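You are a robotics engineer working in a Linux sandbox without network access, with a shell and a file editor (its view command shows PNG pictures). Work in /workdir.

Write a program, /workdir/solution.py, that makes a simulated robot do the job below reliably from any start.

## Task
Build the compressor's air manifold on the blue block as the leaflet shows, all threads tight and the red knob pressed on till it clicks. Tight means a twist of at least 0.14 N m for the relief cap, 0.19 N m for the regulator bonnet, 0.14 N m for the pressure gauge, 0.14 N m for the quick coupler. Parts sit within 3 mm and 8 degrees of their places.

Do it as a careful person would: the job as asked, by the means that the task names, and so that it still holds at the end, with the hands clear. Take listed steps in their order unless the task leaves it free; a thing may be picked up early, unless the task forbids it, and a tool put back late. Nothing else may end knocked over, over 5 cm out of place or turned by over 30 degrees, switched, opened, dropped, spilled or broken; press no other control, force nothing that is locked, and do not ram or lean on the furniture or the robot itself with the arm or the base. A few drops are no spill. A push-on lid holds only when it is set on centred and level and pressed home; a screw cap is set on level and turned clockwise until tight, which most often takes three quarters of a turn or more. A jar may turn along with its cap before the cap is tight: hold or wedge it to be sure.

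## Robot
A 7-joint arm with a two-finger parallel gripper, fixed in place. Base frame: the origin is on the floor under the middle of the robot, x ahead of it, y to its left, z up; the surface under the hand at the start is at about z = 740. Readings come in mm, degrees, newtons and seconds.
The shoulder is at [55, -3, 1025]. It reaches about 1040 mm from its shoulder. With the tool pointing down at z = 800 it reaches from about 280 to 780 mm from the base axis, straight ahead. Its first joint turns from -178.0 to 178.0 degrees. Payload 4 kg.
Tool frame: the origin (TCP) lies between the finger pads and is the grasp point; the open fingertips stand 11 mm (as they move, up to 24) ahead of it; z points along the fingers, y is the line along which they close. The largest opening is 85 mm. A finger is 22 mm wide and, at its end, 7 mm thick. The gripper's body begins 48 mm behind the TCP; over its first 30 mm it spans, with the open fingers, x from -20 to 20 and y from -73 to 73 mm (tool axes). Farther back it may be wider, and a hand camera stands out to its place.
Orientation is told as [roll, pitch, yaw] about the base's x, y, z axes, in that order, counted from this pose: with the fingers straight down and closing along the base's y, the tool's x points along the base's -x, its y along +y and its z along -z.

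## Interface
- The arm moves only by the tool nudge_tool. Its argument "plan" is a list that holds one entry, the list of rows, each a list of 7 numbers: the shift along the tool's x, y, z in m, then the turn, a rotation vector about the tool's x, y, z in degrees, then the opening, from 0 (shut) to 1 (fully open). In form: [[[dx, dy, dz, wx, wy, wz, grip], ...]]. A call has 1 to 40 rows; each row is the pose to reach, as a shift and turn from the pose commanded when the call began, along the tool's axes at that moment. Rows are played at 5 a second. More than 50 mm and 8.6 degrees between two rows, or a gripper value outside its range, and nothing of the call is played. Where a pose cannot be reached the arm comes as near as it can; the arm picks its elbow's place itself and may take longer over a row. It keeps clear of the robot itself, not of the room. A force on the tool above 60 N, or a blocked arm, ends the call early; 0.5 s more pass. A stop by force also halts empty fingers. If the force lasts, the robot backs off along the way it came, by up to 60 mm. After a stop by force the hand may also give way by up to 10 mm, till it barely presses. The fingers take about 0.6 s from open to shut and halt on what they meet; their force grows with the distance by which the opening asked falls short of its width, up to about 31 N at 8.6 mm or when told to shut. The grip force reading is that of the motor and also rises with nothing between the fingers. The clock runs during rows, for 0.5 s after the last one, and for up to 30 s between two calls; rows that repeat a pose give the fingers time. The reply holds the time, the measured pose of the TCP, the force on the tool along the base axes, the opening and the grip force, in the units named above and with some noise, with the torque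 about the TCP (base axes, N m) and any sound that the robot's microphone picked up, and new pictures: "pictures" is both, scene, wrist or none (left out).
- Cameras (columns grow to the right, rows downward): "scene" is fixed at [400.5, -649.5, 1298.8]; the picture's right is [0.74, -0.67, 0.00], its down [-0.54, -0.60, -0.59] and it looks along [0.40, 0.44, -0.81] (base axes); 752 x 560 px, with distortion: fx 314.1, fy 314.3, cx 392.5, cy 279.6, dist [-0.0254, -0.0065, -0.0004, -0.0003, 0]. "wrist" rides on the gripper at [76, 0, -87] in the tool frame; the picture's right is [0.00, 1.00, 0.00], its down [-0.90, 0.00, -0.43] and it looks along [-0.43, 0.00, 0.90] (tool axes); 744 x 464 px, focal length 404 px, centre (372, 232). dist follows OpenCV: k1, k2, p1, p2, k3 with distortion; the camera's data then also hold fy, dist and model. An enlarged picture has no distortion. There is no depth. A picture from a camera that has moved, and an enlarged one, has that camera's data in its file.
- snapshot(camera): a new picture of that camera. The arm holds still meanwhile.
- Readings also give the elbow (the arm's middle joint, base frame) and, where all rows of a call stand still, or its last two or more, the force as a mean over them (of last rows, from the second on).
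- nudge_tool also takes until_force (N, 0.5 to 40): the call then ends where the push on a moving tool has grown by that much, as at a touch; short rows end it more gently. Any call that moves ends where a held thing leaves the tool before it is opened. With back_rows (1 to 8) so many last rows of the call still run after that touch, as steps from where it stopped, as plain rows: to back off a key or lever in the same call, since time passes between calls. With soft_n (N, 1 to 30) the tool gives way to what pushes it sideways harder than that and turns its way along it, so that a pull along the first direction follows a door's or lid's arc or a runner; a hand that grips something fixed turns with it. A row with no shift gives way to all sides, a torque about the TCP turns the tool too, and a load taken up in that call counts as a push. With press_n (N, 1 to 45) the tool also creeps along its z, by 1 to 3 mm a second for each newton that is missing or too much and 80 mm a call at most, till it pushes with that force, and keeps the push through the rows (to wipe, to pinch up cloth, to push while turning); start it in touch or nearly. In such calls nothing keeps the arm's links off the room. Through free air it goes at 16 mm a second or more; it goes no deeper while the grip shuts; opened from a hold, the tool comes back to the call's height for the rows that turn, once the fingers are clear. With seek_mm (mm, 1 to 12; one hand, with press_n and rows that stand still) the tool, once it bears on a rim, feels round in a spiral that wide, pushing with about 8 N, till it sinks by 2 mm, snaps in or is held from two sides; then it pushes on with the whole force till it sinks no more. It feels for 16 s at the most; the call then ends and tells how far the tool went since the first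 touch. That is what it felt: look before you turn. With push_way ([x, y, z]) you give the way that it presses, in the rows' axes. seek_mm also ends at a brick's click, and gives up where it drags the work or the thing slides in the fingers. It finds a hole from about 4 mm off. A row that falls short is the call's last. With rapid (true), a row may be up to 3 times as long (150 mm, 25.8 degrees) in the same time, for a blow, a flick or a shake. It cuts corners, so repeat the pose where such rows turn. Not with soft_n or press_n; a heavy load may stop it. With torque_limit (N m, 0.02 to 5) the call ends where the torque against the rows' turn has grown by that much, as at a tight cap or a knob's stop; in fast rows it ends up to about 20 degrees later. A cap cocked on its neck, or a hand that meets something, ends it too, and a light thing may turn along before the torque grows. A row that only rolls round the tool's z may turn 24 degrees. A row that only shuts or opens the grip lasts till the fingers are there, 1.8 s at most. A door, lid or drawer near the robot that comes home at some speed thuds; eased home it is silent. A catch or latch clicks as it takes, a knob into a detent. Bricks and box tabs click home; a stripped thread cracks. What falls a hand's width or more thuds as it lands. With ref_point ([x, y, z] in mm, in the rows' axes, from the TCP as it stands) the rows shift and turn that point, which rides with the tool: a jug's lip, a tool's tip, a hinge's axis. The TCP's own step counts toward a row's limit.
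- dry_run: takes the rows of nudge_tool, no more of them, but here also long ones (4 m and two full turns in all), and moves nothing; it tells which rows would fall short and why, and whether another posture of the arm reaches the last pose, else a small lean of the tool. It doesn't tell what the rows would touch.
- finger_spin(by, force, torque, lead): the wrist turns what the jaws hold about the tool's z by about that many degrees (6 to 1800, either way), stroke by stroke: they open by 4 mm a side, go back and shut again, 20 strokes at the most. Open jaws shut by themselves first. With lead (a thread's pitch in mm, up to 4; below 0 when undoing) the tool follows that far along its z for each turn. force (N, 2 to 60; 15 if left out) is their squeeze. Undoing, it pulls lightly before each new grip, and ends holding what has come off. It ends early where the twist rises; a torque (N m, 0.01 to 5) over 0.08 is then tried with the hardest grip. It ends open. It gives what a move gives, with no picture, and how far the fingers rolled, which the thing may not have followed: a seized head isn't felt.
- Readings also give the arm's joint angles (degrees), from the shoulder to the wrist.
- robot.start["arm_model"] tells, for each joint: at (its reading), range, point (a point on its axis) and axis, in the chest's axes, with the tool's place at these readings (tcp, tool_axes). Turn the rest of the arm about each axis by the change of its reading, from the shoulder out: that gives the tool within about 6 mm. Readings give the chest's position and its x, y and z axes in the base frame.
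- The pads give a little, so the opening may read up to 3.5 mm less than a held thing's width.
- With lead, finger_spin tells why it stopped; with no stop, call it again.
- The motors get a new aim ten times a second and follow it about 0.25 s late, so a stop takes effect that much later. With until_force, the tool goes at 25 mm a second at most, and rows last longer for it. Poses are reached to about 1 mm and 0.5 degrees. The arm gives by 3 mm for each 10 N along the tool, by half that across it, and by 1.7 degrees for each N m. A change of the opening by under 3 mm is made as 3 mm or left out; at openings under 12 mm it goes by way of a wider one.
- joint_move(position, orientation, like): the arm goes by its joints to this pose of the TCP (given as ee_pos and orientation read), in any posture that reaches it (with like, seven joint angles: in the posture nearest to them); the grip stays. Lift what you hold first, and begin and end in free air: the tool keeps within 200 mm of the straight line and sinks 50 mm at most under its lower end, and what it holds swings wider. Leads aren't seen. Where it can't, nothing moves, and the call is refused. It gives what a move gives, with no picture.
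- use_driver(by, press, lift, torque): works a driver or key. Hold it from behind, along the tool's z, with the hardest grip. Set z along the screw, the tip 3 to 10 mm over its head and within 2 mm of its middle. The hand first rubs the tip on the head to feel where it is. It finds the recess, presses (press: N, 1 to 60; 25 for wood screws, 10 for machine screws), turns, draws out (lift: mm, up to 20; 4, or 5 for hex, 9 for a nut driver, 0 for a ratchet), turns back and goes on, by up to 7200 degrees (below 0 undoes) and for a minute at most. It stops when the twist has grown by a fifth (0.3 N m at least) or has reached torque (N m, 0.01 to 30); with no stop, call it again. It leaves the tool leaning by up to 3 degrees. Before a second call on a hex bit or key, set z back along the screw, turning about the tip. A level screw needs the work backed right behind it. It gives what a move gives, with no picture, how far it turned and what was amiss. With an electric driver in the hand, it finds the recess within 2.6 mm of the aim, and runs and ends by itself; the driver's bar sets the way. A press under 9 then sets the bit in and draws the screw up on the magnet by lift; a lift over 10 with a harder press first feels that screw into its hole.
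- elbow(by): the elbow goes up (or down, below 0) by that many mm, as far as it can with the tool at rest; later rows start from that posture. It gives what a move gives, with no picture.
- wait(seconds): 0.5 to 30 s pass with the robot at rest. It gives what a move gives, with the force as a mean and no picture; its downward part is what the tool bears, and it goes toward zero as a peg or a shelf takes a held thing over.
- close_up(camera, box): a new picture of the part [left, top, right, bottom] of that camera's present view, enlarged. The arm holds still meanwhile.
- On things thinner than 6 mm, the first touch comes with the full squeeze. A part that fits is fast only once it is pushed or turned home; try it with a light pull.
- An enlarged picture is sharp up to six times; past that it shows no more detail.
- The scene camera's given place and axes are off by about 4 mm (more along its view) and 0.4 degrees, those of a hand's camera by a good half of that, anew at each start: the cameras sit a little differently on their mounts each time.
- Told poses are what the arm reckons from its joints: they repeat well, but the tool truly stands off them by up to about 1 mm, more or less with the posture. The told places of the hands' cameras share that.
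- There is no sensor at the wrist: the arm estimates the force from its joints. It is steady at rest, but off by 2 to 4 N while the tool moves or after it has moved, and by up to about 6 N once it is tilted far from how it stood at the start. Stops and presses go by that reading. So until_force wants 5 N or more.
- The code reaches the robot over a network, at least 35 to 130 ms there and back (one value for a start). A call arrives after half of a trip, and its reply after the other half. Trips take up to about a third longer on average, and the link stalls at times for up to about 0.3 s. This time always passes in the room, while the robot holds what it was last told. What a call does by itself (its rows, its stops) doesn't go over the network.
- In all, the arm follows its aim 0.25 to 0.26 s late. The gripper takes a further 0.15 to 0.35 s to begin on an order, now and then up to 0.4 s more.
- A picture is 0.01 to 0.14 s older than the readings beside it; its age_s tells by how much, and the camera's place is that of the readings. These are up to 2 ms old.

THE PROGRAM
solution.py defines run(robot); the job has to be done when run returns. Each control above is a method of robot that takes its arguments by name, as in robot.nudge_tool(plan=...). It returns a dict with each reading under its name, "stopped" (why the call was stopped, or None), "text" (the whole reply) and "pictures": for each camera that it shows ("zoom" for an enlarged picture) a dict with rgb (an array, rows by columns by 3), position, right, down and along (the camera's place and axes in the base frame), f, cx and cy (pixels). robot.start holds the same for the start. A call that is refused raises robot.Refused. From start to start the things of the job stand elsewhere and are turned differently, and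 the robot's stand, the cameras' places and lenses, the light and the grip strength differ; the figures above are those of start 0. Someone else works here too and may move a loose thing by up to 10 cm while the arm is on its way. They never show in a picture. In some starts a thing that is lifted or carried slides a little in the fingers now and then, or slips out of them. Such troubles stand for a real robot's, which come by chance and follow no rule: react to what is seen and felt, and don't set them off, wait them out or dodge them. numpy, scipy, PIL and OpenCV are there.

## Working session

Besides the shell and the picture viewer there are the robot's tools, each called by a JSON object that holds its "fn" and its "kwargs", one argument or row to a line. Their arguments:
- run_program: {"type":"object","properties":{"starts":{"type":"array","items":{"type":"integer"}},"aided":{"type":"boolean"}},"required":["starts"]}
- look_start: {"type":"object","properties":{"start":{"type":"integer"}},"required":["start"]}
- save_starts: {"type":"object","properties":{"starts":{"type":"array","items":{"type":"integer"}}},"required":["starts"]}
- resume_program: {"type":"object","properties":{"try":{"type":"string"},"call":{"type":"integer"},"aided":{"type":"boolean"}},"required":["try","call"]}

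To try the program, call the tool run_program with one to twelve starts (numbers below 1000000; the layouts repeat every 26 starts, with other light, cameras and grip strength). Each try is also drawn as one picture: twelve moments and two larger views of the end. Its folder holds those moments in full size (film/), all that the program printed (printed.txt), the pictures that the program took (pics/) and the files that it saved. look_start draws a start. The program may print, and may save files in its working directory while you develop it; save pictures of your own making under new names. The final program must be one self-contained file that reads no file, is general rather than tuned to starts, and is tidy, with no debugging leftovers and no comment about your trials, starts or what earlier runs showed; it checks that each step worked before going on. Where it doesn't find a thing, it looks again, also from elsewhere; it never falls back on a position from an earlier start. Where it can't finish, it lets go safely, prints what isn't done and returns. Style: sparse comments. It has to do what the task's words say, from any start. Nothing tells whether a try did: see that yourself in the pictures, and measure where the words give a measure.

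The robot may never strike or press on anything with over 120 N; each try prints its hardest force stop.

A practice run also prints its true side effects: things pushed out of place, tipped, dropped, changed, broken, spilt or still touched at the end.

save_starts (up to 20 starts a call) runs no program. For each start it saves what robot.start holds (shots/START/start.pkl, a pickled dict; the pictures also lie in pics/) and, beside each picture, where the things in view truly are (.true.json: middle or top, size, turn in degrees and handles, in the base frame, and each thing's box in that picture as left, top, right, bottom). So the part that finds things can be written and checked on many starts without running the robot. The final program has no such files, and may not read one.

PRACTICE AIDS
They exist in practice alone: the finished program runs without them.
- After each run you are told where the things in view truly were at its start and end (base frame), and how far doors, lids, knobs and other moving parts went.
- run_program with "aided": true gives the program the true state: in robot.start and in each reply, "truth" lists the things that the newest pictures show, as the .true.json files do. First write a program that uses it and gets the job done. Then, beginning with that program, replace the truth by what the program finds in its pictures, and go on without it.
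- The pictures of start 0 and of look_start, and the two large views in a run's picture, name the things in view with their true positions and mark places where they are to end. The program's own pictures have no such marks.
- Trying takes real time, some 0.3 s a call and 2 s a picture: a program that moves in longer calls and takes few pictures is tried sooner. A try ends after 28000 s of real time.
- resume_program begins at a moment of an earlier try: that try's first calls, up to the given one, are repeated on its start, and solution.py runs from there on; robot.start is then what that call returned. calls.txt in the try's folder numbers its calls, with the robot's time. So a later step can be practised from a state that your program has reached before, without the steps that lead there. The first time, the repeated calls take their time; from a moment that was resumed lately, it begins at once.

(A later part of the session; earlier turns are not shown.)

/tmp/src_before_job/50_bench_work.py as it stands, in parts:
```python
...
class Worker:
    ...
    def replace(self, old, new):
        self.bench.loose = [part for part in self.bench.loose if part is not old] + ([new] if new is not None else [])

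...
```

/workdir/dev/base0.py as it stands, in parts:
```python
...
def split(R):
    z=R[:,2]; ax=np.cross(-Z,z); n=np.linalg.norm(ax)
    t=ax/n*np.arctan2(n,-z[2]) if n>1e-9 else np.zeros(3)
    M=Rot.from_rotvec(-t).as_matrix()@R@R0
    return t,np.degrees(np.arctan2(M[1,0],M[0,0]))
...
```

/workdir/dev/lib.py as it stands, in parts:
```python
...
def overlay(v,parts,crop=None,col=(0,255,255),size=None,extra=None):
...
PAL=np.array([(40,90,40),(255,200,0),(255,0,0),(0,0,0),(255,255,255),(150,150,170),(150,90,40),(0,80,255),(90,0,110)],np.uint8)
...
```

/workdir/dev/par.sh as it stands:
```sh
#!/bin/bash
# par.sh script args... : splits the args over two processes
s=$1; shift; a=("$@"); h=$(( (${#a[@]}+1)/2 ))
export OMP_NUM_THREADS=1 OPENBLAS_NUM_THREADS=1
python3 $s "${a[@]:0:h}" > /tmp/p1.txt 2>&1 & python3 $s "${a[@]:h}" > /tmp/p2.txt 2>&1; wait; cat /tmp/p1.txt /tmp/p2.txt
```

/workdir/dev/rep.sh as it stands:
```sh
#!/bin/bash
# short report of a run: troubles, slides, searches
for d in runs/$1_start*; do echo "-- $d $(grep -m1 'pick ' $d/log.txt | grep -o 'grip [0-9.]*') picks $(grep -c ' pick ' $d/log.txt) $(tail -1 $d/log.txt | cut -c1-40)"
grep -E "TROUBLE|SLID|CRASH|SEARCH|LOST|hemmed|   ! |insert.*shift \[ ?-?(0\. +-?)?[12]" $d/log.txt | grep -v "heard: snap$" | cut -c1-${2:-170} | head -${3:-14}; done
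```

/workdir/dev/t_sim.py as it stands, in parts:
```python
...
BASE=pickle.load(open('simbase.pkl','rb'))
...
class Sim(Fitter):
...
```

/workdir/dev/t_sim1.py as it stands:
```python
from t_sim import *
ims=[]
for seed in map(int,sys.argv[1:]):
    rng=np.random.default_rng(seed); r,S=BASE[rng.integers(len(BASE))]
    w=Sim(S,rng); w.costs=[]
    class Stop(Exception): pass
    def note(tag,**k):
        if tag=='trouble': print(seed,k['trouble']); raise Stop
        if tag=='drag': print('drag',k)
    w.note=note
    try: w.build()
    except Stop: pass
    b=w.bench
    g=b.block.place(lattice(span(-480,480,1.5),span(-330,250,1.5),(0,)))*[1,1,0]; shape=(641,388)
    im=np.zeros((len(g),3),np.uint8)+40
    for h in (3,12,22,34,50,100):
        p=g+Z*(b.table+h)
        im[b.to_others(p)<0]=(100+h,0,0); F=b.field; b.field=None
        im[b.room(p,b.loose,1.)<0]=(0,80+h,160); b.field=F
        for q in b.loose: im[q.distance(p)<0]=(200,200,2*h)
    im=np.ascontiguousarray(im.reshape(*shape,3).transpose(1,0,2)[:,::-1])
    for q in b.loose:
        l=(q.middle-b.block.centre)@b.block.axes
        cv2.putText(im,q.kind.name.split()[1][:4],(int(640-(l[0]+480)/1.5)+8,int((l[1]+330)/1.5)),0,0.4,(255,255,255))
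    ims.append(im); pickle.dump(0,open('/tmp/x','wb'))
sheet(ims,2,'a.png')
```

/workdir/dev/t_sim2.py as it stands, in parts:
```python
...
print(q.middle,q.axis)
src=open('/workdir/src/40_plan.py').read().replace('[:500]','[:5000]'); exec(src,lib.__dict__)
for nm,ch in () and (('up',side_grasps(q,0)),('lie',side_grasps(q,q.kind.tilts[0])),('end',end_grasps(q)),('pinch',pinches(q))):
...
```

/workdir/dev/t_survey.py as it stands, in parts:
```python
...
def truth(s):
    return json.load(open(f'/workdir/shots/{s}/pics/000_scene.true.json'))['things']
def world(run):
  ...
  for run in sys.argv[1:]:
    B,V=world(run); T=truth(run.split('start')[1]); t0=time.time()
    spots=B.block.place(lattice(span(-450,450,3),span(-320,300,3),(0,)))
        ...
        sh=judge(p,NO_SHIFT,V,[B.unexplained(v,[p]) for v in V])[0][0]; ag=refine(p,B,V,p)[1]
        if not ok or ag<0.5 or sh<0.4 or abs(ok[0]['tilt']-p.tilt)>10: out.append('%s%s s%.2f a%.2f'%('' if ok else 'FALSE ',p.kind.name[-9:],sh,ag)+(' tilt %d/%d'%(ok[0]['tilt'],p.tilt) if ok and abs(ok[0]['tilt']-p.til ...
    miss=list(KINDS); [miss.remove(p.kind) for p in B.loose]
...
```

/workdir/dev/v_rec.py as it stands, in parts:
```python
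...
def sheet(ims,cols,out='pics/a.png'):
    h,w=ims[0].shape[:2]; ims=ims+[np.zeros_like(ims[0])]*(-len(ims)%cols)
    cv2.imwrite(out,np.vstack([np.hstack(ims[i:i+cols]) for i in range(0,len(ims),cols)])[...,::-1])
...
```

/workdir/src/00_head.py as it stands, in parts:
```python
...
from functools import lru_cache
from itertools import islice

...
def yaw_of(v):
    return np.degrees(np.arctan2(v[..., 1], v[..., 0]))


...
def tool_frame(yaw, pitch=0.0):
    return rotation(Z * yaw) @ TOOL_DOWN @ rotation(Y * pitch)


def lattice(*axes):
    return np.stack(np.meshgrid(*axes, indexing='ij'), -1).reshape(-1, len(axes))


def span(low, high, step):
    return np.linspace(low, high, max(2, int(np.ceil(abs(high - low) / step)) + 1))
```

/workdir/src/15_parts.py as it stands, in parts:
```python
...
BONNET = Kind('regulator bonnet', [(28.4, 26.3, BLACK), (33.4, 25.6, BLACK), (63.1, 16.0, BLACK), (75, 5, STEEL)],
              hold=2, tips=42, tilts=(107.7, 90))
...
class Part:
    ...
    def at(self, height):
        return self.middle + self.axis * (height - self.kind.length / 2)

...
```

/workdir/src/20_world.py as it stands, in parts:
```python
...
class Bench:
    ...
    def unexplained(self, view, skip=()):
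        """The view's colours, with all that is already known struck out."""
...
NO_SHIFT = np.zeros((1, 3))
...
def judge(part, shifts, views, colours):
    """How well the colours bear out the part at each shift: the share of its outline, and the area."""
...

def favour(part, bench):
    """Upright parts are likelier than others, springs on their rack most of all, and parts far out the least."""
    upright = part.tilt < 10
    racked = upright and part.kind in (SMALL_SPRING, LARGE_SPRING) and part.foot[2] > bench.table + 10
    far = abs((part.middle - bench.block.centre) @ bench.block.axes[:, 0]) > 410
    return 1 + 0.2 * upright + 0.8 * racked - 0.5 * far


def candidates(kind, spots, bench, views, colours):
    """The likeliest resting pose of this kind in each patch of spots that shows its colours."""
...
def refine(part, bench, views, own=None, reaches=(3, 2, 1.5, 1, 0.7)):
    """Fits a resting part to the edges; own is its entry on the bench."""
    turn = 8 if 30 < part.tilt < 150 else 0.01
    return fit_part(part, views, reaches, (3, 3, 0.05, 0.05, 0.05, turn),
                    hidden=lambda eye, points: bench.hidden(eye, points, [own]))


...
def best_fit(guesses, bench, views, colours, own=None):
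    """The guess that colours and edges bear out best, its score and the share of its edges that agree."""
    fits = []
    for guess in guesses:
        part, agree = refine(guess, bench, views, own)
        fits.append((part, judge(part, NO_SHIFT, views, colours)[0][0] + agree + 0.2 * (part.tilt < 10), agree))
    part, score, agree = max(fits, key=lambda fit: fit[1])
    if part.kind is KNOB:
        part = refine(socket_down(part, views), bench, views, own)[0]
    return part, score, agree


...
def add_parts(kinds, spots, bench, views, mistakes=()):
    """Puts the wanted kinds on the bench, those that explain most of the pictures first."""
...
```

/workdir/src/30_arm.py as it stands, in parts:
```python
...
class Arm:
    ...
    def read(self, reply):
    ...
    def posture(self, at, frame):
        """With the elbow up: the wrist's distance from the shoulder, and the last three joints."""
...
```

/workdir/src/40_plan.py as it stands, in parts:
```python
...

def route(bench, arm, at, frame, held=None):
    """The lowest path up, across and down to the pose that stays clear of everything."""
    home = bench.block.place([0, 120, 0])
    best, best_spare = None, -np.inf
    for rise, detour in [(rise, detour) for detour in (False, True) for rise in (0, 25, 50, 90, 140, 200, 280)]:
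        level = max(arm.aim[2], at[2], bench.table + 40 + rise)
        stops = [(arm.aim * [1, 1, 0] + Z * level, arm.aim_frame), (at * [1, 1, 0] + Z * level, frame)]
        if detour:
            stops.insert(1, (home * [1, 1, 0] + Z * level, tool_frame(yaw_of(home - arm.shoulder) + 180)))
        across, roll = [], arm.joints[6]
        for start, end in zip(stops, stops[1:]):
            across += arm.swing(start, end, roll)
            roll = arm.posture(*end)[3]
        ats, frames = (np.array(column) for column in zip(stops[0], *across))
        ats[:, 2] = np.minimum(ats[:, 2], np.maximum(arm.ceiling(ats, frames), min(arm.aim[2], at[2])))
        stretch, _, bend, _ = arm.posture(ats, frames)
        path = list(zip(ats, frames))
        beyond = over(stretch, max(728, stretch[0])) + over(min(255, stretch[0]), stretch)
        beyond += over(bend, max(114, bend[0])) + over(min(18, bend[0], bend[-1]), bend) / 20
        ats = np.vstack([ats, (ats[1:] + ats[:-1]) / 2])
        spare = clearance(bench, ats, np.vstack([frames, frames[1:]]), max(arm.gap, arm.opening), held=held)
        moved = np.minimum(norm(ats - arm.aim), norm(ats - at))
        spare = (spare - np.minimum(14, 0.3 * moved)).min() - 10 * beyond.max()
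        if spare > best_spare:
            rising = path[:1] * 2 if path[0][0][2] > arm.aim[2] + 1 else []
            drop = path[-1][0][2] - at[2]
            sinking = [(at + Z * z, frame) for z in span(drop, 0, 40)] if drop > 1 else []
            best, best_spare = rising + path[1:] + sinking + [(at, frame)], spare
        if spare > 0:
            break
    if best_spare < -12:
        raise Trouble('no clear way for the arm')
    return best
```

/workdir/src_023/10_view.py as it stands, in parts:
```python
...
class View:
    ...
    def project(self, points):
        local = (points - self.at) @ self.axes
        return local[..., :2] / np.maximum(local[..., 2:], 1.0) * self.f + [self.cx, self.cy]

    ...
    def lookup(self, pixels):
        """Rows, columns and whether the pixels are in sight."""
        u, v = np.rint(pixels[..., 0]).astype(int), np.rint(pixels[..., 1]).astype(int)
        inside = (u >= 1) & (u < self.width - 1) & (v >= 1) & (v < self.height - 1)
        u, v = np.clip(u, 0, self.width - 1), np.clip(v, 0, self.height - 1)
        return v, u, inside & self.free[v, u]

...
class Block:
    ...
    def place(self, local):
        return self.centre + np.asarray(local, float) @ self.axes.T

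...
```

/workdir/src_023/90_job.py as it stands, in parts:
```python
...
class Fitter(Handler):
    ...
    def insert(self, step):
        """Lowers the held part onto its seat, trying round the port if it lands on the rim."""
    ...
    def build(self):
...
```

```bash
cd /workdir && bash dev/rep.sh 023 170 7 | grep -v "SLID\|SEARCH valve\|hemmed {'name': 'quick"; sleep 420; cat /tmp/p1.txt /tmp/p2.txt | grep -v "ok grips.* {} " | cut -c1-230 | sed 's/np.float64//'; cat /tmp/p1.txt /tmp/p2.txt | wc -l
```

```text
-- runs/023_start13 grip 22.9 picks 5 1604.6 #1231 end cpu 157.46
 529.2 #338 TROUBLE the valve pin is nowhere to be seen
-- runs/023_start14 grip 30.8 picks 20 1455.9 #865 end cpu 87.99
-- runs/023_start15 grip 27.9 picks 21 1476.9 #903 end cpu 84.81
 108.6 #66 insert relief poppet shift [1.1 0. ] off [ 0.8  -0.43  7.9 ] foot 7.9 [-3.5  1.1  1.7]
 116.4 #73 insert relief poppet shift [-1.1  0. ] off [-0.64 -0.25 -0.4 ] foot -0.4 [-2.4 -0.4  5.5]
 930.9 #609 insert pressure gauge shift [1.1 0. ] off [2.06 0.08 4.9 ] foot 4.9 [0.6 1.6 3.2]
 941.2 #618 insert pressure gauge shift [-1.1  0. ] off [-1.16  0.36 -0.1 ] foot -0.1 [-1.5  0.4  1.3]
-- runs/023_start16 grip 24.6 picks 18 1441.8 #815 end cpu 82.4
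-- runs/023_start17 grip 33.2 picks 20 1381.7 #833 end cpu 80.36
-- runs/023_start18 grip 42.8 picks 6  531.0 #309 end cpu 95.41
 433.3 #253 TROUBLE there is no way to take the quick coupler
 446.7 #261 TROUBLE there is no way to take the quick coupler
-- runs/023_start39 grip 30.4 picks 5 1618.7 #1233 end cpu 164.83
 527.3 #343 TROUBLE the valve pin is nowhere to be seen
-- runs/023_start40 grip 40.8 picks 20 1434.0 #821 end cpu 89.68
 212.1 #133 TROUBLE the relief cap is not where it was
 223.3 #141 inspect relief cap LOST
-- runs/023_start41 grip 23.6 picks 20 1505.6 #870 end cpu 87.15
 469.7 #283 TROUBLE the regulator piston is not where it was
 478.8 #290 inspect regulator piston LOST
-- runs/023_start42 grip 30.3 picks 22 1574.5 #950 end cpu 105.15
 408.6 #242    ! nudge_tool stopped in row 11: the held thing left the tool; the commanded pose is now the measured one heard: thud
 408.6 #242 TROUBLE the arm was stopped on its way
 626.3 #408 inspect regulator bonnet LOST
 663.6 #436 SEARCH regulator bonnet ['regulator bonnet']
 671.0 #440 SEARCH regulator bonnet []
-- runs/023_start43 grip 21.7 picks 20 1407.5 #835 end cpu 82.99
-- runs/023_start44 grip 27.6 picks 6  537.0 #318 end cpu 91.68
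 441.3 #263 TROUBLE there is no way to take the quick coupler
 453.1 #270 TROUBLE there is no way to take the quick coupler
116 019_start3 FAIL no clear way for the arm grips 0 maxcost 0 reach 0 {'T:no clear way for the arm': 8} 29s
119 019_start8 FAIL there is no way to take the relief cap grips 3 maxcost ((5.2), 'relief poppet') reach 0 {'T:there is no way to take the relief cap': 8} 8s
147 019_start1 FAIL there is no way to take the regulator bonnet grips 8 maxcost ((4.7), 'relief cap') reach 0 {'T:there is no way to take the regulator bonnet': 8} 23s
148 019_start11 FAIL no clear way for the arm grips 16 maxcost ((5.8), 'relief poppet') reach 0 {'T:no clear way for the arm': 8} 10s
149 019_start5 FAIL there is no way to take the regulator bonnet grips 10 maxcost ((6.0), 'relief cap') reach 0 {'T:there is no way to take the regulator bonnet': 8} 15s
63
```

```bash
cd /workdir && grep -B6 -A14 "heard: thud" runs/023_start42/log.txt | cut -c1-200; grep -B3 -A12 "inspect regulator bonnet LOST" runs/023_start42/log.txt | cut -c1-200; sleep 200; cat /tmp/p1.txt /tmp/p2.txt | grep -v "ok grips.* {} " | cut -c1-230 | sed 's/np.float64//'; cat /tmp/p1.txt /tmp/p2.txt | wc -l
```

```text
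 378.7 #221 ===== valve pin
 386.6 #225   recognise valve pin 1.49 0.89
 389.2 #227   recognise valve pin 1.4 0.66
 389.2 #228 inspect valve pin  moved [ 0.1 -1.1 -0. ]
 395.2 #233   hover share 0.94 agree 0.94 [-0.13  0.13  0.  ] 
 405.7 #241 pick valve pin cost 1.43 lean 0 slant 0 w 16.9 gap 16.8 grip 30.5 J [18. 52. -8. 72.  8. 57. 52.]
 408.6 #242    ! nudge_tool stopped in row 11: the held thing left the tool; the commanded pose is now the measured one heard: thud
 408.6 #242 TROUBLE the arm was stopped on its way
 411.5 #244 ===== valve pin
 418.7 #249   STOCK gone [] new [('valve pin', '')] missing []
 418.7 #249 SEARCH valve pin []
 422.6 #251   recognise valve pin 1.66 0.85
 422.6 #252 inspect valve pin  moved [ 0.5 -0.2 -0. ]
 428.4 #257   hover share 0.82 agree 0.9 [-0.36 -0.24  0.  ] 
 439.4 #265 pick valve pin cost 5.74 lean 30 slant 60 w 16.9 gap 17.2 grip 30.5 J [25. 60. -3. 64.  8. 86.  8.]
 445.4 #268   held  [ 0.44 -0.17 -1.17] tip 0.39 [1.74 1.74]  gap 17.2
 461.3 #279   recognise valve pin 1.85 0.89
 461.3 #280 inspect valve pin  moved [0.8 0.6 0. ]
 467.2 #285   hover share 0.88 agree 0.92 [-0.92 -0.35  0.  ] 
 477.0 #293 pick valve pin cost 1.7 lean 0 slant 0 w 16.9 gap 16.8 grip 30.6 J [ -2.  32.   6. 115.  -6.  33.  72.]
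 482.0 #298   sight [-0.16 -0.15  0.  ] 0.92
 621.9 #404   recognise regulator bonnet 0.88 0.17
 626.3 #407   recognise regulator bonnet 0.99 0.3
 626.3 #408   STOCK gone [] new [] missing ['regulator bonnet']
 626.3 #408 inspect regulator bonnet LOST
 636.9 #413   STOCK gone [] new [] missing ['regulator bonnet']
 663.6 #436   STOCK gone [] new [] missing ['regulator bonnet']
 663.6 #436 SEARCH regulator bonnet ['regulator bonnet']
 671.0 #440   STOCK gone [] new [('regulator bonnet', '')] missing []
 671.0 #440 SEARCH regulator bonnet []
 677.6 #443   recognise regulator bonnet 1.67 0.79
 677.6 #444 inspect regulator bonnet  moved [ 0.1 -0.8 -0. ]
 689.1 #450   hover share 0.72 agree 0.87 [-0.57  1.4   0.01] 
 700.0 #458 pick regulator bonnet cost 4.91 lean 48 slant 60 w 52.6 gap 52.1 grip 31.2 J [-51.  59.  30.  88. -79.  76. -38.]
 704.5 #460   held SLID [ 3.3  -0.22 -0.95] tip 1.05 [1.42 1.41]  gap 52.1
 722.8 #471   recognise regulator bonnet 1.74 0.83
 722.8 #472 inspect regulator bonnet  moved [-1.7 -2.9  0. ]
116 019_start3 FAIL no clear way for the arm grips 0 maxcost 0 reach 0 {'T:no clear way for the arm': 8} 29s
119 019_start8 FAIL there is no way to take the relief cap grips 3 maxcost ((5.2), 'relief poppet') reach 0 {'T:there is no way to take the relief cap': 8} 8s
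147 019_start1 FAIL there is no way to take the regulator bonnet grips 8 maxcost ((4.7), 'relief cap') reach 0 {'T:there is no way to take the regulator bonnet': 8} 23s
148 019_start11 FAIL no clear way for the arm grips 16 maxcost ((5.8), 'relief poppet') reach 0 {'T:no clear way for the arm': 8} 10s
149 019_start5 FAIL there is no way to take the regulator bonnet grips 10 maxcost ((6.0), 'relief cap') reach 0 {'T:there is no way to take the regulator bonnet': 8} 15s
173 023_start40 FAIL there is no way to take the relief cap grips 5 maxcost ((5.5), 'valve pin') reach 0 {'T:there is no way to take the relief cap': 8} 25s
80
```

```bash
cd /workdir/dev && cat /tmp/p1.txt /tmp/p2.txt | grep -c drag;  python3 t_sim1.py 116 119 147 148 149 173
```

```text
0
116 no clear way for the arm
119 there is no way to take the relief cap
173 there is no way to take the relief cap
```

View /workdir/pics/a.png

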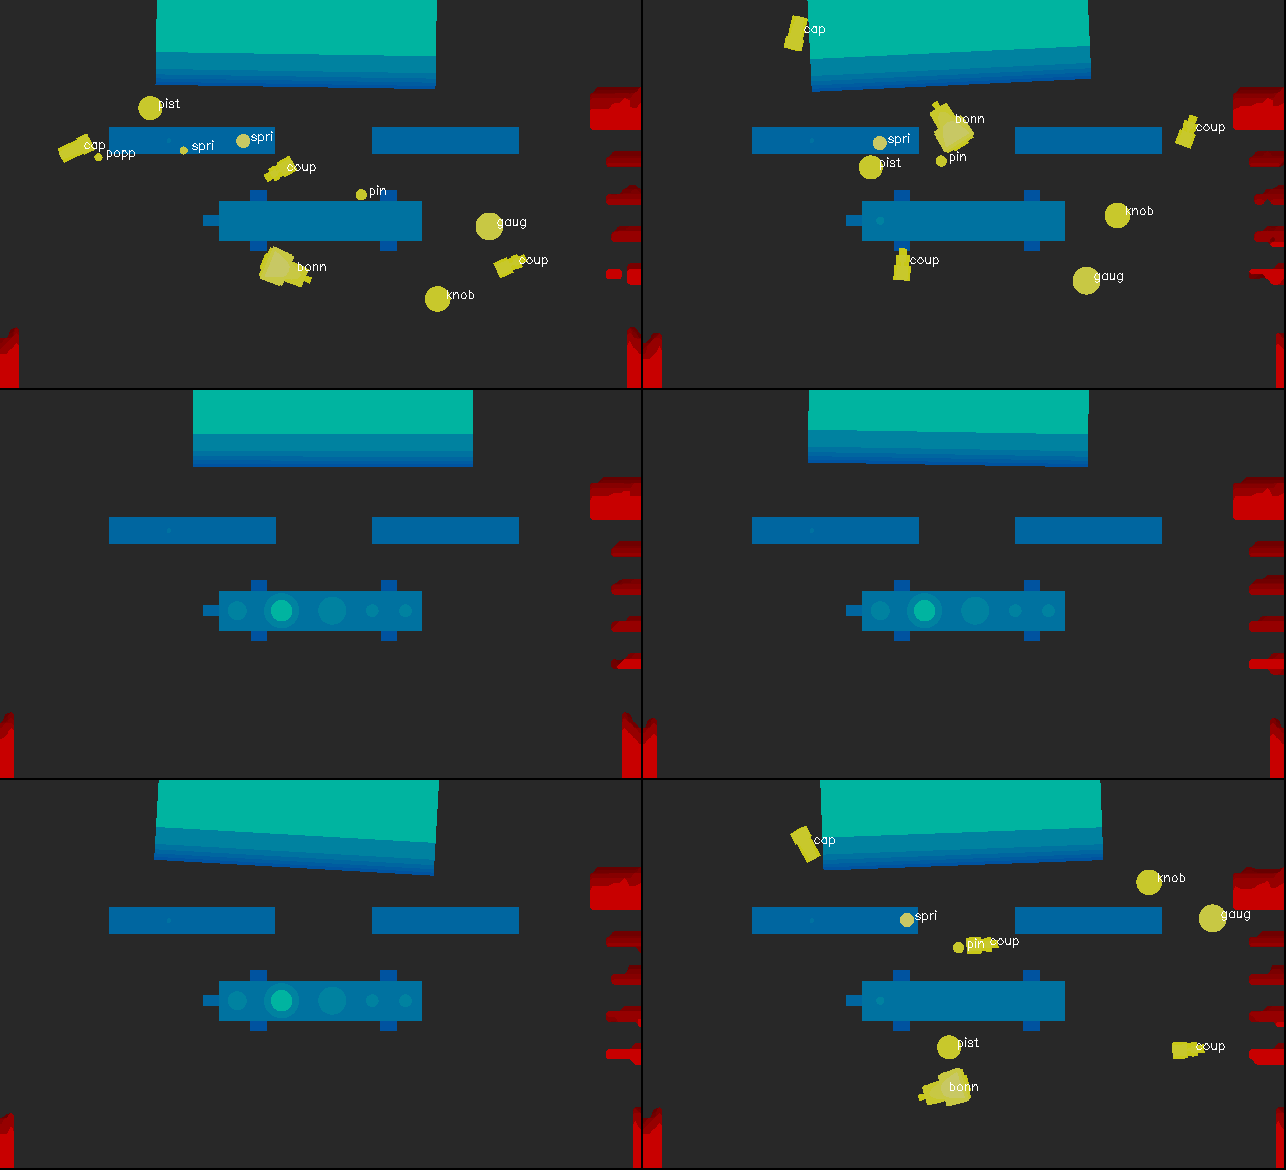

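```bash
cd /workdir/dev && TIGHT=0.15 python3 t_sim1.py 116 147 148 149
```

```text
116 no clear way for the arm
147 there is no way to take the regulator bonnet
148 no clear way for the arm
149 there is no way to take the regulator bonnet
```

View /workdir/pics/a.png

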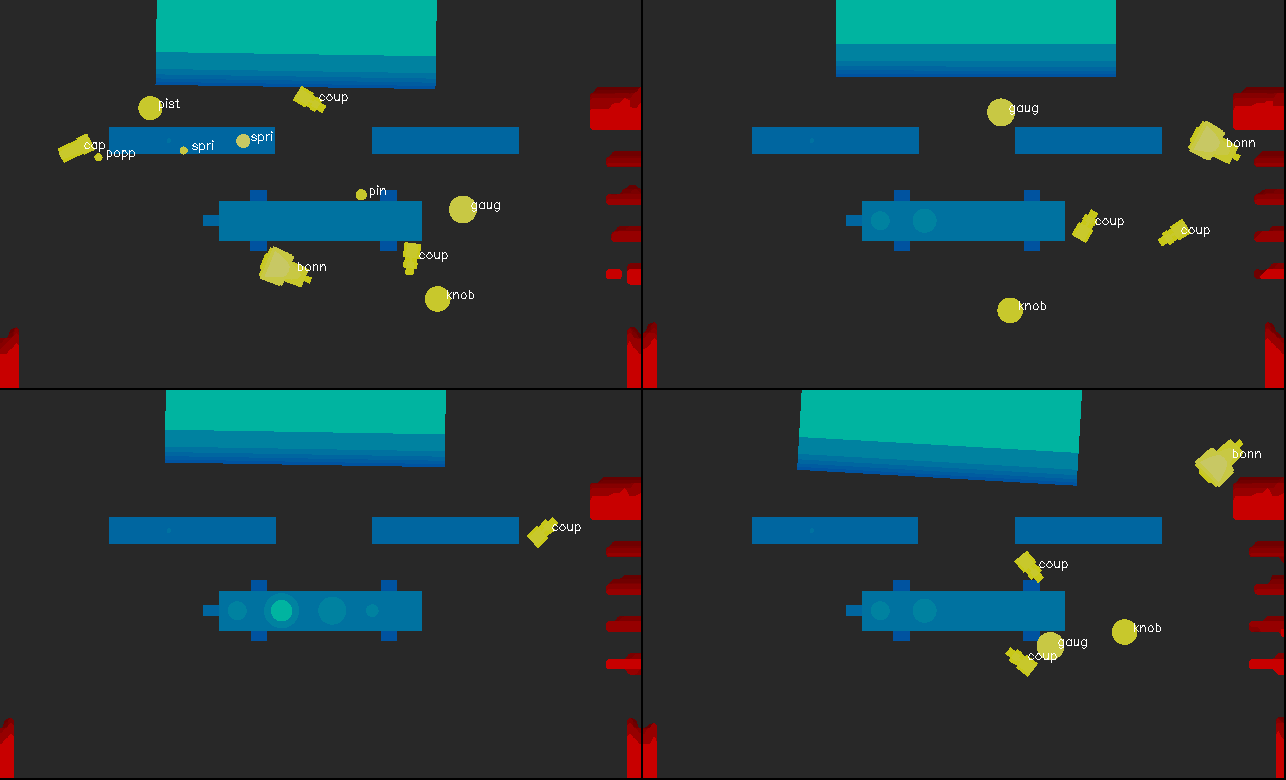

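```bash
cd /workdir/dev && cat > t_sim3.py <<'EOF'
from t_sim import *
import lib
src=open('/workdir/src/40_plan.py').read()
src=src[src.index('def route'):].replace("        if spare > best_spare:","        LOG.append((rise,detour,round(spare,1),beyond.max().round(1),int(beyond.argmax()),len(beyond),stretch.max().round(),bend.max().round(),bend.min().round()))\n        if spare > best_spare:").replace("    home =","    LOG.clear(); ARG[:]=[arm.aim,arm.aim_frame,at,frame,held]\n    home =")
lib.LOG=[]; lib.ARG=[]; exec(src,lib.__dict__)
for seed in map(int,sys.argv[1:]):
    rng=np.random.default_rng(seed); r,S=BASE[rng.integers(len(BASE))]
    w=Sim(S,rng); w.costs=[]
    class Stop(Exception): pass
    def note(tag,**k):
        if tag=='trouble': print(seed,k['trouble'],[f.name for f in traceback.extract_tb(k['trouble'].__traceback__)]); raise Stop
    w.note=note
    try: w.build()
    except Stop: pass
    a0,f0,a1,f1,held=lib.ARG
    print(a0.round(),f0[:,2].round(2),np.round(w.arm.posture(a0,f0)),a1.round(),f1[:,2].round(2),np.round(w.arm.posture(a1,f1)),held)
    for l in lib.LOG: print('  ',*l)
EOF
TIGHT=0.15 python3 t_sim3.py 116 148
```

```text
116 no clear way for the arm ['build', 'fit', 'fetch', 'stage', 'carry', 'pick', 'grip', 'go', 'route']
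[720.  96. 911.] [ 0.  0. -1.] [695.   0.  84. -88.] [706. 150. 803.] [ 0.24 -0.51 -0.83] [651.  37.  68.  70.] None
   0 False -13.7 0.0 0 29 695.0 84.0 76.0
   25 False -13.7 0.0 0 29 695.0 84.0 76.0
   50 False -13.7 0.0 0 29 695.0 84.0 76.0
   90 False -13.7 0.0 0 29 695.0 84.0 76.0
   140 False -13.7 0.0 0 29 698.0 86.0 77.0
   200 False -13.7 0.0 0 29 718.0 97.0 86.0
   280 False -13.7 0.0 0 29 726.0 104.0 98.0
   0 True -13.7 0.0 0 32 695.0 84.0 51.0
   25 True -13.7 0.0 0 32 695.0 84.0 51.0
   50 True -13.7 0.0 0 32 695.0 84.0 51.0
   90 True -13.7 0.0 0 32 695.0 84.0 51.0
   140 True -13.7 0.0 0 32 698.0 86.0 53.0
   200 True -13.7 0.0 0 32 718.0 97.0 62.0
   280 True -13.7 0.0 0 32 726.0 107.0 75.0
148 no clear way for the arm ['build', 'fit', 'fetch', 'find', 'inspect', 'look_from', 'go', 'route']
[604. -10. 853.] [ 0.  0. -1.] [561.   0.  56. 120.] [ 655. -325.  889.] [ 0.57  0.48 -0.67] [635.  52.  70. 112.] None
   0 False -15.9 0.0 0 17 635.0 70.0 50.0
   25 False -15.9 0.0 0 17 635.0 70.0 50.0
   50 False -15.9 0.0 0 17 635.0 70.0 50.0
   90 False -15.9 0.0 0 17 635.0 70.0 50.0
   140 False -15.9 0.0 0 17 640.0 72.0 54.0
   200 False -15.9 0.0 0 17 652.0 77.0 63.0
   280 False -15.9 0.0 0 17 677.0 89.0 75.0
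   0 True -30.0 0.0 0 25 635.0 70.0 41.0
   25 True -30.0 0.0 0 25 635.0 70.0 41.0
   50 True -30.0 0.0 0 25 635.0 70.0 41.0
   90 True -30.0 0.0 0 25 635.0 70.0 41.0
   140 True -30.0 0.0 0 25 640.0 72.0 46.0
   200 True -30.0 0.0 0 25 652.0 77.0 56.0
   280 True -30.0 0.0 0 25 677.0 89.0 69.0
```

```bash
cd /workdir && python3 - <<'EOF'
exec(open('/dev/stdin').read()) if 0 else None
def edit(p, *pairs):
    s=open(p).read()
    for a,b in pairs:
        assert s.count(a)==1,(p,a,s.count(a))
        s=s.replace(a,b)
    open(p,'w').write(s)
open('dev/ed.py','w').write('''def edit(p, *pairs):
    p='/workdir/'+p; s=open(p).read()
    for a,b in pairs:
        assert s.count(a)==1,(p,a,s.count(a))
        s=s.replace(a,b)
    open(p,'w').write(s)
''')
edit('src/40_plan.py',
('''    home = bench.block.place([0, 120, 0])
    best, best_spare = None, -np.inf
    for rise, detour in [(rise, detour) for detour in (False, True) for rise in (0, 25, 50, 90, 140, 200, 280)]:
        level = max(arm.aim[2], at[2], bench.table + 40 + rise)
        stops = [(arm.aim * [1, 1, 0] + Z * level, arm.aim_frame), (at * [1, 1, 0] + Z * level, frame)]
        if detour:
            stops.insert(1, (home * [1, 1, 0] + Z * level, tool_frame(yaw_of(home - arm.shoulder) + 180)))
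''','''    near, far = bench.block.place([[0, 120, 0], [0, 0, 0]])
    detours = ([], [(near, tool_frame(yaw_of(near - arm.shoulder) + 180))], [(far, arm.aim_frame), (far, frame)],
               [(near, arm.aim_frame), (near, frame)])
    best, best_spare = None, -np.inf
    for detour, rise in product(detours, (0, 25, 50, 90, 140, 200, 280)):
        level = max(arm.aim[2], at[2], bench.table + 40 + rise)
        stops = [(spot * [1, 1, 0] + Z * level, turned) for spot, turned in [(arm.aim, arm.aim_frame), *detour, (at, frame)]]
'''))
edit('src/00_head.py',("import islice","import islice, product"))
EOF
cd dev; TIGHT=0.15 python3 t_sim3.py 116 148 | cut -c1-60,200-400 | sed 's/\[(array.*//' | head -70
```

```text
116 no clear way for the arm ['build', 'fit', 'fetch', 'stagTraceback (most recent call last):
  File "/workdir/dev/t_sim3.py", line 15, in <module>
    a0,f0,a1,f1,held=lib.ARG
    ^^^^^^^^^^^^^^^^
ValueError: not enough values to unpack (expected 5, got 0)
```

```bash
cd /workdir/dev; sed -i 's/"    home =","    LOG.clear(); ARG\[:\]=\[arm.aim,arm.aim_frame,at,frame,held\]\\n    home ="/"    near, far =","    LOG.clear(); ARG[:]=[arm.aim,arm.aim_frame,at,frame,held]\\n    near, far ="/; s/(rise,detour,round(spare,1)/(rise,len(detour),round(spare,1),ats[np.argmin(SP)].round(),int(np.argmin(SP)),np.round(SP[np.argmin(SP)],1)/; s/^lib.LOG=/src=src.replace("        spare = (spare -","        SP=spare-np.minimum(14,0.3*moved)\\n        spare = (spare -")\nlib.LOG=/' t_sim3.py; TIGHT=0.15 python3 t_sim3.py 116 148 | cut -c1-200 | awk 'NR<3 || $1==140 || $1==280 || $1>100&&NF<12' | head -70
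```

```text
116 no clear way for the arm ['build', 'fit', 'fetch', 'stage', 'carry', 'pick', 'grip', 'go', 'route']
[720.  96. 911.] [ 0.  0. -1.] [695.   0.  84. -88.] [706. 150. 803.] [ 0.24 -0.51 -0.83] [651.  37.  68.  70.] None
   140 0 -13.7 [706. 150. 921.] 28 -13.7 0.0 0 29 698.0 86.0 77.0
   280 0 -13.7 [ 706.  150. 1061.] 28 -13.7 0.0 0 29 726.0 104.0 98.0
   140 1 -13.7 [706. 150. 921.] 31 -13.7 0.0 0 32 698.0 86.0 53.0
   280 1 -13.7 [ 706.  150. 1061.] 31 -13.7 0.0 0 32 726.0 107.0 75.0
   140 2 -13.7 [706. 150. 921.] 45 -13.7 0.0 0 46 698.0 86.0 40.0
   280 2 -13.7 [ 706.  150. 1061.] 45 -13.7 0.0 0 46 726.0 106.0 57.0
   140 2 -13.7 [706. 150. 921.] 47 -13.7 0.0 0 48 698.0 86.0 32.0
   280 2 -13.7 [ 706.  150. 1061.] 47 -13.7 0.0 0 48 726.0 107.0 51.0
   140 0 -15.9 [ 647. -276.  922.] 30 -15.9 0.0 0 17 640.0 72.0 54.0
   280 0 -15.9 [ 647. -276. 1062.] 30 -15.9 0.0 0 17 677.0 89.0 75.0
   140 1 -30.0 [ 629. -266.  922.] 47 -30.0 0.0 0 25 640.0 72.0 46.0
   280 1 -30.0 [ 629. -266. 1062.] 47 -30.0 0.0 0 25 677.0 89.0 69.0
   140 2 -30.0 [ 643. -238.  922.] 25 -30.0 0.0 0 28 640.0 72.0 30.0
   280 2 -30.0 [ 643. -238. 1062.] 25 -30.0 0.0 0 28 677.0 89.0 43.0
   140 2 -30.0 [ 603. -207.  922.] 27 -30.0 0.0 0 31 640.0 72.0 27.0
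   280 2 -30.0 [ 603. -207. 1062.] 27 -30.0 0.0 0 31 677.0 89.0 45.0
```

```bash
cd /workdir/dev && python3 - <<'EOF'
from ed import edit
edit('src/40_plan.py',
('''    near, far = bench.block.place([[0, 120, 0], [0, 0, 0]])
    detours = ([], [(near, tool_frame(yaw_of(near - arm.shoulder) + 180))], [(far, arm.aim_frame), (far, frame)],
               [(near, arm.aim_frame), (near, frame)])
''','''    home = bench.block.place([0, 120, 0])
    detours = [], [(home, tool_frame(yaw_of(home - arm.shoulder) + 180))]
'''),("best_spare < -12","best_spare < -20"))
EOF
TIGHT=0.15 bash par.sh t_sim.py 116 148 | cut -c1-200
sed -i "s|T=truth(run.split('start')\[1\])|T=truth(int(run.split('start')[1])%26)|" t_survey.py
time bash par.sh t_survey.py $(cd ../runs; ls -d 019_* 020_* 022_* 023_*) | grep -v "block \["
```

```text
116 019_start3 ok grips 19 maxcost (np.float64(11.6), 'quick coupler') reach 0 {} 15s
148 019_start11 ok grips 19 maxcost (np.float64(5.8), 'relief poppet') reach 0 {} 8s
Still running in the background as job /tmp/bash_jobs.1000/be30a66e7400 (pid 7941).
```

```bash
cat /tmp/bash_jobs.1000/be30a66e7400/stdout | cut -c1-170; cat /tmp/bash_jobs.1000/be30a66e7400/stderr
```

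```text
116 019_start3 ok grips 19 maxcost (np.float64(11.6), 'quick coupler') reach 0 {} 15s
148 019_start11 ok grips 19 maxcost (np.float64(5.8), 'relief poppet') reach 0 {} 8s
start0 38s ator knob s0.76 a0.44|ef poppet s0.72 a0.47 
start1 38s ator knob s0.92 a0.44 
start11 30s or piston s0.68 a0.48|ure gauge s0.66 a0.49|k coupler s0.53 a0.49 
start12 38s ator knob s0.92 a0.50 
start2 35s ator knob s0.92 a0.49 
start3 35s or bonnet s0.69 a0.40|ator knob s0.92 a0.48|or piston s0.90 a0.49|elief cap s0.87 a0.45|k coupler s0.68 a0.43|k coupler s0.59 a0.47|valve pin s0.66 a0.48|ef po
start4 28s or bonnet s0.72 a0.48|ure gauge s0.59 a0.48|k coupler s0.71 a0.36|ef poppet s0.77 a0.50|ll spring s0.44 a0.39 
start5 39s or bonnet s0.77 a0.43|k coupler s0.81 a0.49|k coupler s0.79 a0.40 
start6 35s or bonnet s0.76 a0.37|ator knob s0.90 a0.41|or piston s0.80 a0.48|k coupler s0.73 a0.48|k coupler s0.74 a0.44|elief cap s0.64 a0.45|ef poppet s0.81 a0.44 
start7 44s FALSE or bonnet s0.73 a0.11|ator knob s0.90 a0.33|or piston s0.76 a0.48|elief cap s0.74 a0.40|k coupler s0.70 a0.42|k coupler s0.54 a0.40|valve pin s0.75 a0.46
start8 36s or bonnet s0.72 a0.44|ator knob s0.93 a0.48|ure gauge s0.58 a0.35|valve pin s0.82 a0.49 
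start9 35s FALSE or bonnet s0.57 a0.17|ator knob s0.91 a0.47|ef poppet s0.67 a0.47|valve pin s0.43 a0.46 
start26 38s or bonnet s0.60 a0.46 
start27 50s or bonnet s0.63 a0.47|ator knob s0.86 a0.35|elief cap s0.85 a0.38|ure gauge s0.61 a0.47|or piston s0.73 a0.38|k coupler s0.67 a0.49|k coupler s0.68 a0.47|ll s
start28 36s ator knob s0.92 a0.44|elief cap s0.81 a0.50|ure gauge s0.57 a0.49|k coupler s0.69 a0.44|k coupler s0.61 a0.49|ef poppet s0.81 a0.49 
start29 37s or bonnet s0.69 a0.36|or piston s0.90 a0.49|ator knob s0.90 a0.38|elief cap s0.87 a0.40|k coupler s0.66 a0.44|k coupler s0.58 a0.47|valve pin s0.67 a0.49|ef p
start30 30s  
start31 36s or bonnet s0.76 a0.23 
start32 45s or bonnet s0.71 a0.38|ator knob s0.90 a0.37|or piston s0.76 a0.39|ure gauge s0.62 a0.50|ef poppet s0.78 a0.45|valve pin s0.63 a0.47 
start33 42s or bonnet s0.80 a0.41|ator knob s0.78 a0.35|elief cap s0.77 a0.48|or piston s0.69 a0.46|k coupler s0.69 a0.47|k coupler s0.52 a0.45|ef poppet s0.58 a0.50 
start34 40s ator knob s0.91 a0.47|ure gauge s0.56 a0.43 
start36 35s ator knob s0.93 a0.49 
start37 43s ator knob s0.90 a0.43|or piston s0.74 a0.47|k coupler s0.77 a0.49|k coupler s0.56 a0.41|valve pin s0.73 a0.46 
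start9 38s ator knob s0.91 a0.44|FALSE or bonnet s0.60 a0.17 MISSING ['valve pin']
start30 32s  
start33 40s FALSE or bonnet s0.70 a0.11|ator knob s0.77 a0.38|elief cap s0.76 a0.48|or piston s0.71 a0.40|k coupler s0.51 a0.48|ef poppet s0.56 a0.49 
start36 34s ator knob s0.92 a0.49|ure gauge s0.55 a0.49 
start37 34s ator knob s0.90 a0.42|or piston s0.74 a0.45|ure gauge s0.62 a0.46|k coupler s0.57 a0.42|valve pin s0.75 a0.47|ef poppet s0.78 a0.48 
start38 52s ator knob s0.89 a0.47|or bonnet s0.64 a0.44|or piston s0.72 a0.43|k coupler s0.79 a0.47 
start52 38s or bonnet s0.61 a0.50|ator knob s0.78 a0.50 
start53 35s ator knob s0.91 a0.50|or piston s0.67 a0.48 
start54 35s or bonnet s0.73 a0.47|ator knob s0.92 a0.45|or piston s0.78 a0.38|elief cap s0.83 a0.48|ure gauge s0.55 a0.50|k coupler s0.70 a0.40|k coupler s0.57 a0.48|ef p
start55 33s ator knob s0.91 a0.46|k coupler s0.68 a0.48|k coupler s0.61 a0.47 
start57 31s ator knob s0.91 a0.50|ure gauge s0.56 a0.49 
start58 36s or bonnet s0.75 a0.45|or piston s0.77 a0.38|ure gauge s0.60 a0.49|k coupler s0.70 a0.47 
start9 36s ator knob s0.91 a0.45|FALSE or bonnet s0.62 a0.16|elief cap s0.74 a0.48|k coupler s0.74 a0.49|ef poppet s0.67 a0.48|valve pin s0.42 a0.45 
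start13 36s or piston s0.85 a0.41|ator knob s0.50 a0.49|k coupler s0.64 a0.46|ef poppet s0.74 a0.40 
start14 38s FALSE or bonnet s0.64 a0.17|ator knob s0.92 a0.48|ure gauge s0.70 a0.48 
start15 36s or bonnet s0.76 a0.40|ator knob s0.92 a0.42|or piston s0.83 a0.50|k coupler s0.70 a0.47 
start16 35s or bonnet s0.75 a0.45|ator knob s0.92 a0.47|or piston s0.80 a0.49|valve pin s0.76 a0.49 
start17 36s or bonnet s0.82 a0.31|ator knob s0.92 a0.41|or piston s0.82 a0.49|elief cap s0.66 a0.44|k coupler s0.70 a0.50|k coupler s0.66 a0.34 
start18 39s or bonnet s0.73 a0.31|ator knob s0.89 a0.37|or piston s0.90 a0.41|elief cap s0.77 a0.40|k coupler s0.77 a0.48|k coupler s0.51 a0.21|ll spring s0.60 a0.27|ef p
start39 41s ator knob s0.60 a0.43 
start40 35s ator knob s0.93 a0.49|ure gauge s0.71 a0.49|or piston s0.70 a0.45|k coupler s0.66 a0.48 
start41 44s FALSE or bonnet s0.63 a0.14|ator knob s0.91 a0.49|or piston s0.75 a0.42|k coupler s0.72 a0.50|elief cap s0.62 a0.45|valve pin s0.75 a0.48|ef poppet s0.74 a0.4
start42 50s ator knob s0.93 a0.43|FALSE or bonnet s0.55 a0.19 
start43 44s or bonnet s0.87 a0.49 
start44 33s or bonnet s0.75 a0.37|ator knob s0.88 a0.37|elief cap s0.74 a0.44|k coupler s0.76 a0.44|k coupler s0.50 a0.44|ll spring s0.51 a0.36|ef poppet s0.70 a0.43 

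real	17m8.871s
user	32m16.680s
sys	0m3.640s
```

```bash
cd /workdir/dev && cat > t_bon.py <<'EOF'
from t_survey import *
ims=[]
for run in sys.argv[1:]:
    B,V=world(run); T=[t for t in truth(int(run.split('start')[1])%26) if 'bonnet' in t['name']][0]
    c=np.array(T['centre'],float); spots=c+lattice(span(-90,90,3),span(-90,90,3),(0,)); t0=time.time()
    add_parts([BONNET],spots,B,V); p=B.loose.pop()
    col=[B.unexplained(v) for v in V]
    print(run,'true',c,T['tilt'],'found',p.middle.round(),round(p.tilt),round(yaw_of(p.axis)),'%.1fs'%(time.time()-t0))
    for wv,q in candidates(BONNET,spots,B,V,col)[:7]:
        r,ag=refine(q,B,V); print('    %5.0f'%wv,(q.middle-c).round(),round(q.tilt),round(yaw_of(q.axis)),'s%.2f a%.2f'%(judge(r,NO_SHIFT,V,col)[0][0],ag))
    for v in [v for v in V if v.lookup(v.project(c[None]))[2][0]][:2]:
        ims.append(overlay(v,[p],75,size=300)); im=v.rgb; v.rgb=PAL[B.unexplained(v)]; ims.append(overlay(v,[p],75,size=300)); v.rgb=im
sheet(ims,4,'a.png')
EOF
python3 t_bon.py 023_start42 023_start14 019_start7 022_start9
```

```text
023_start42 true [ 471. -409.  763.] 108 found [ 487. -405.  779.] 0 125 2.1s
     1483 [ 0. -3.  5.] 90 -150 s0.70 a0.22
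     1338 [ 0. -6.  2.] 108 -150 s0.61 a0.30
     1054 [15.  3. 16.] 0 0 s0.63 a0.16
      704 [15.  6.  2.] 108 45 s0.47 a0.14
      682 [15.  3.  5.] 90 45 s0.45 a0.13
      648 [ 6.  0. 16.] 0 0 s0.45 a0.17
      324 [12.  3. 16.] 180 -180 s0.28 a0.12
023_start14 true [ 473. -101.  763.] 108 found [ 471. -113.  779.] 0 174 2.8s
     1493 [3. 3. 2.] 108 75 s0.63 a0.30
     1323 [ -3. -12.  16.] 0 0 s0.63 a0.21
     1264 [0. 0. 5.] 90 75 s0.67 a0.25
     1084 [3. 6. 5.] 90 75 s0.57 a0.24
     1036 [0. 6. 2.] 108 75 s0.59 a0.27
      789 [9. 0. 2.] 108 60 s0.51 a0.18
      678 [9. 3. 5.] 90 60 s0.48 a0.13
019_start7 true [ 741. -198.  763.] 108 found [ 740. -198.  764.] 108 71 4.7s
     1560 [-3.  0.  1.] 108 75 s0.75 a0.33
     1465 [-3. -3.  4.] 90 75 s0.68 a0.16
     1337 [ -3. -15.  15.] 0 0 s0.70 a0.11
     1171 [0. 6. 1.] 108 75 s0.63 a0.17
     1111 [0. 6. 4.] 90 75 s0.58 a0.16
      373 [-12. -21.  15.] 180 -180 s0.32 a0.12
      278 [-3.  6. 15.] 0 0 s0.29 a0.07
022_start9 true [ 520. -253.  763.] 108 found [ 536. -249.  780.] 0 -131 2.6s
     1268 [0. 3. 5.] 90 180 s0.64 a0.19
     1260 [-3.  0.  2.] 108 -165 s0.64 a0.23
     1174 [15.  3. 17.] 0 0 s0.60 a0.16
      855 [15.  6.  2.] 108 30 s0.52 a0.16
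      803 [18.  3.  5.] 90 30 s0.50 a0.13
      657 [ 6. -3. 17.] 0 0 s0.42 a0.12
      537 [ 9. 15.  5.] 90 105 s0.39 a0.12
```

View /workdir/pics/a.png

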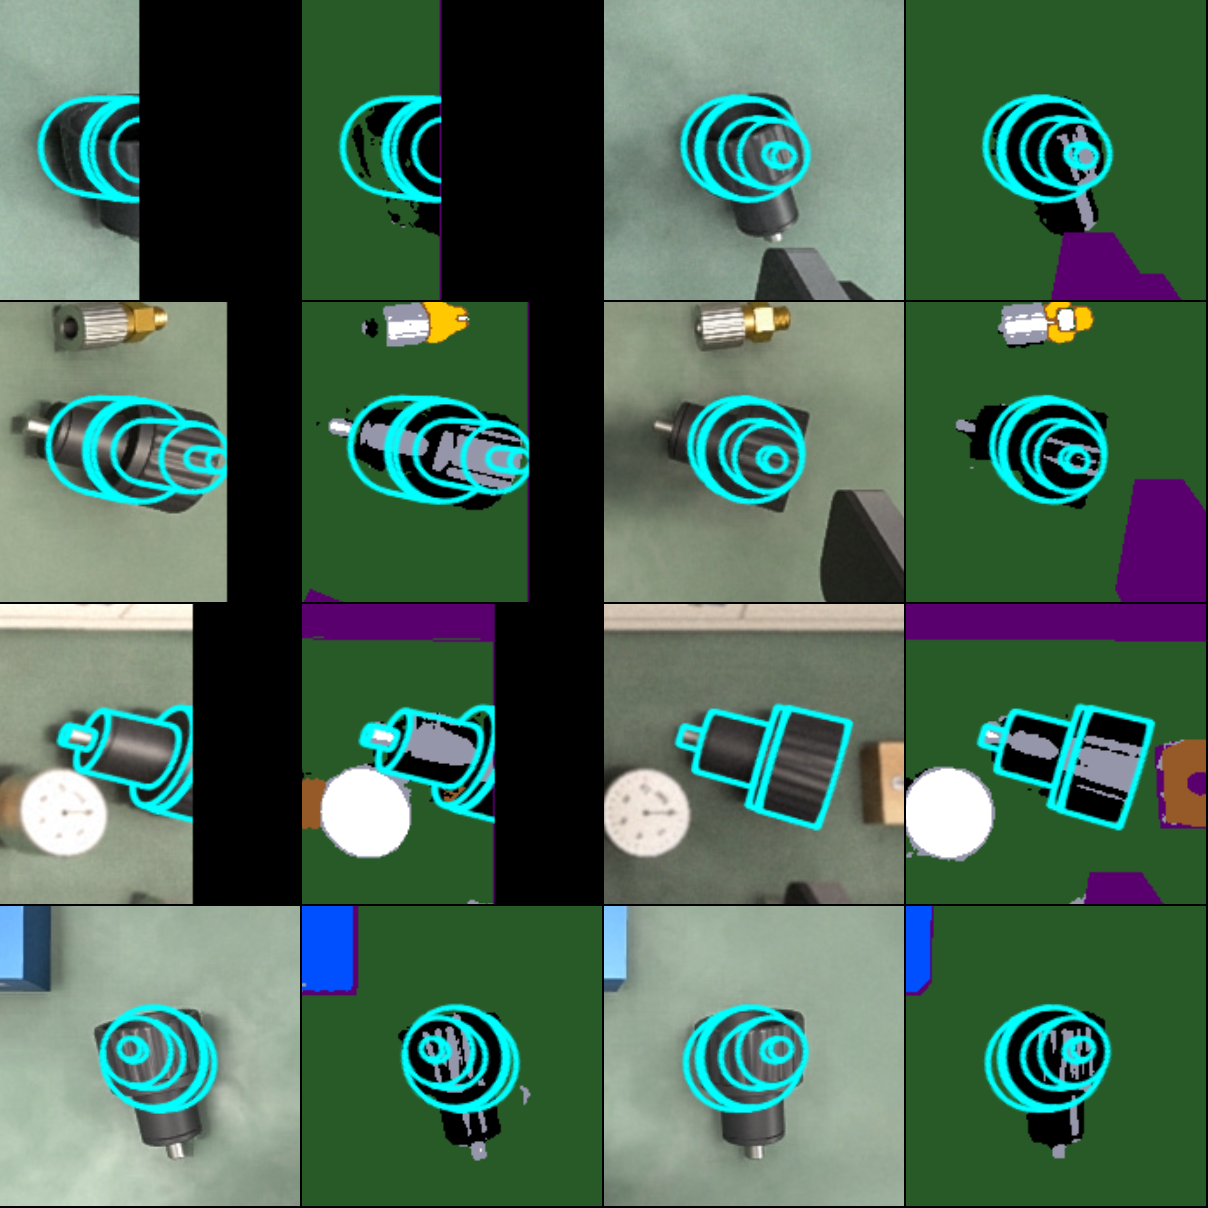

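```bash
cd /workdir/dev && python3 - <<'EOF'
from ed import edit
edit('src/20_world.py',
('''def favour(part, bench):
    """Upright parts are likelier than others, springs on their rack most of all, and parts far out the least."""
    upright = part.tilt < 10
''','''def favour(part, bench):
    """Short parts are likelier upright than not, springs on their rack most of all, and parts far out the least."""
    upright = part.tilt < 10 and part.kind.length < 45
'''),
('''        part, agree = refine(guess, bench, views, own)
        fits.append((part, judge(part, NO_SHIFT, views, colours)[0][0] + agree + 0.2 * (part.tilt < 10), agree))
''','''        part, agree = refine(refine(guess, bench, views, own, [guess.reach / 9] * 3)[0], bench, views, own)
        bonus = 0.2 * (part.tilt < 10 and part.kind.length < 45)
        fits.append((part, judge(part, NO_SHIFT, views, colours)[0][0] + agree + bonus, agree))
'''))
EOF
python3 t_bon.py 023_start42 023_start14 019_start7 022_start9 023_start41 022_start33 | grep true; cat t_agree.py
```

```text
023_start42 true [ 471. -409.  763.] 108 found [ 471. -411.  765.] 108 -156 2.4s
023_start14 true [ 473. -101.  763.] 108 found [ 474. -101.  765.] 108 75 3.4s
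019_start7 true [ 741. -198.  763.] 108 found [ 741. -198.  763.] 108 70 5.5s
022_start9 true [ 520. -253.  763.] 108 found [ 519. -252.  765.] 108 -171 3.2s
023_start41 true [ 675. -185.  763.] 108 found [ 675. -184.  764.] 108 -82 5.0s
022_start33 true [ 741. -198.  763.] 108 found [ 741. -196.  764.] 108 70 6.5s
import sys; sys.path.insert(0,'/workdir/dev')
from lib import *
for run in sys.argv[1:]:
    K=kept(run); w=restore(run,K[0]); out=[]
    for k in K[:90]:
        if k['tag']!='recognise' or not k['found']: continue
        S=k['state']; b=w.bench; b.loose=[P_(p) for p in S['loose'] if norm(p[1]-k['part'][1])>0.01]; b.fitted=[P_(p) for p in S['fitted']]
        p=P_(k['found']); V=[mkview(d,S['mount']) for d in k['views']]
        ok=[t for t in k['truth'] if t['name']==p.kind.name and norm(np.array(t['centre'])-p.middle)<6]
        ag=refine(p,b,V,None,(1,0.7))[1]
        if not ok or ag<0.6: out.append('%s%s%d %.2f'%('' if ok else 'F:',p.kind.name.split()[1][:4],len(V),ag))
    print(run[4:],' '.join(out[:12]),flush=True)
```

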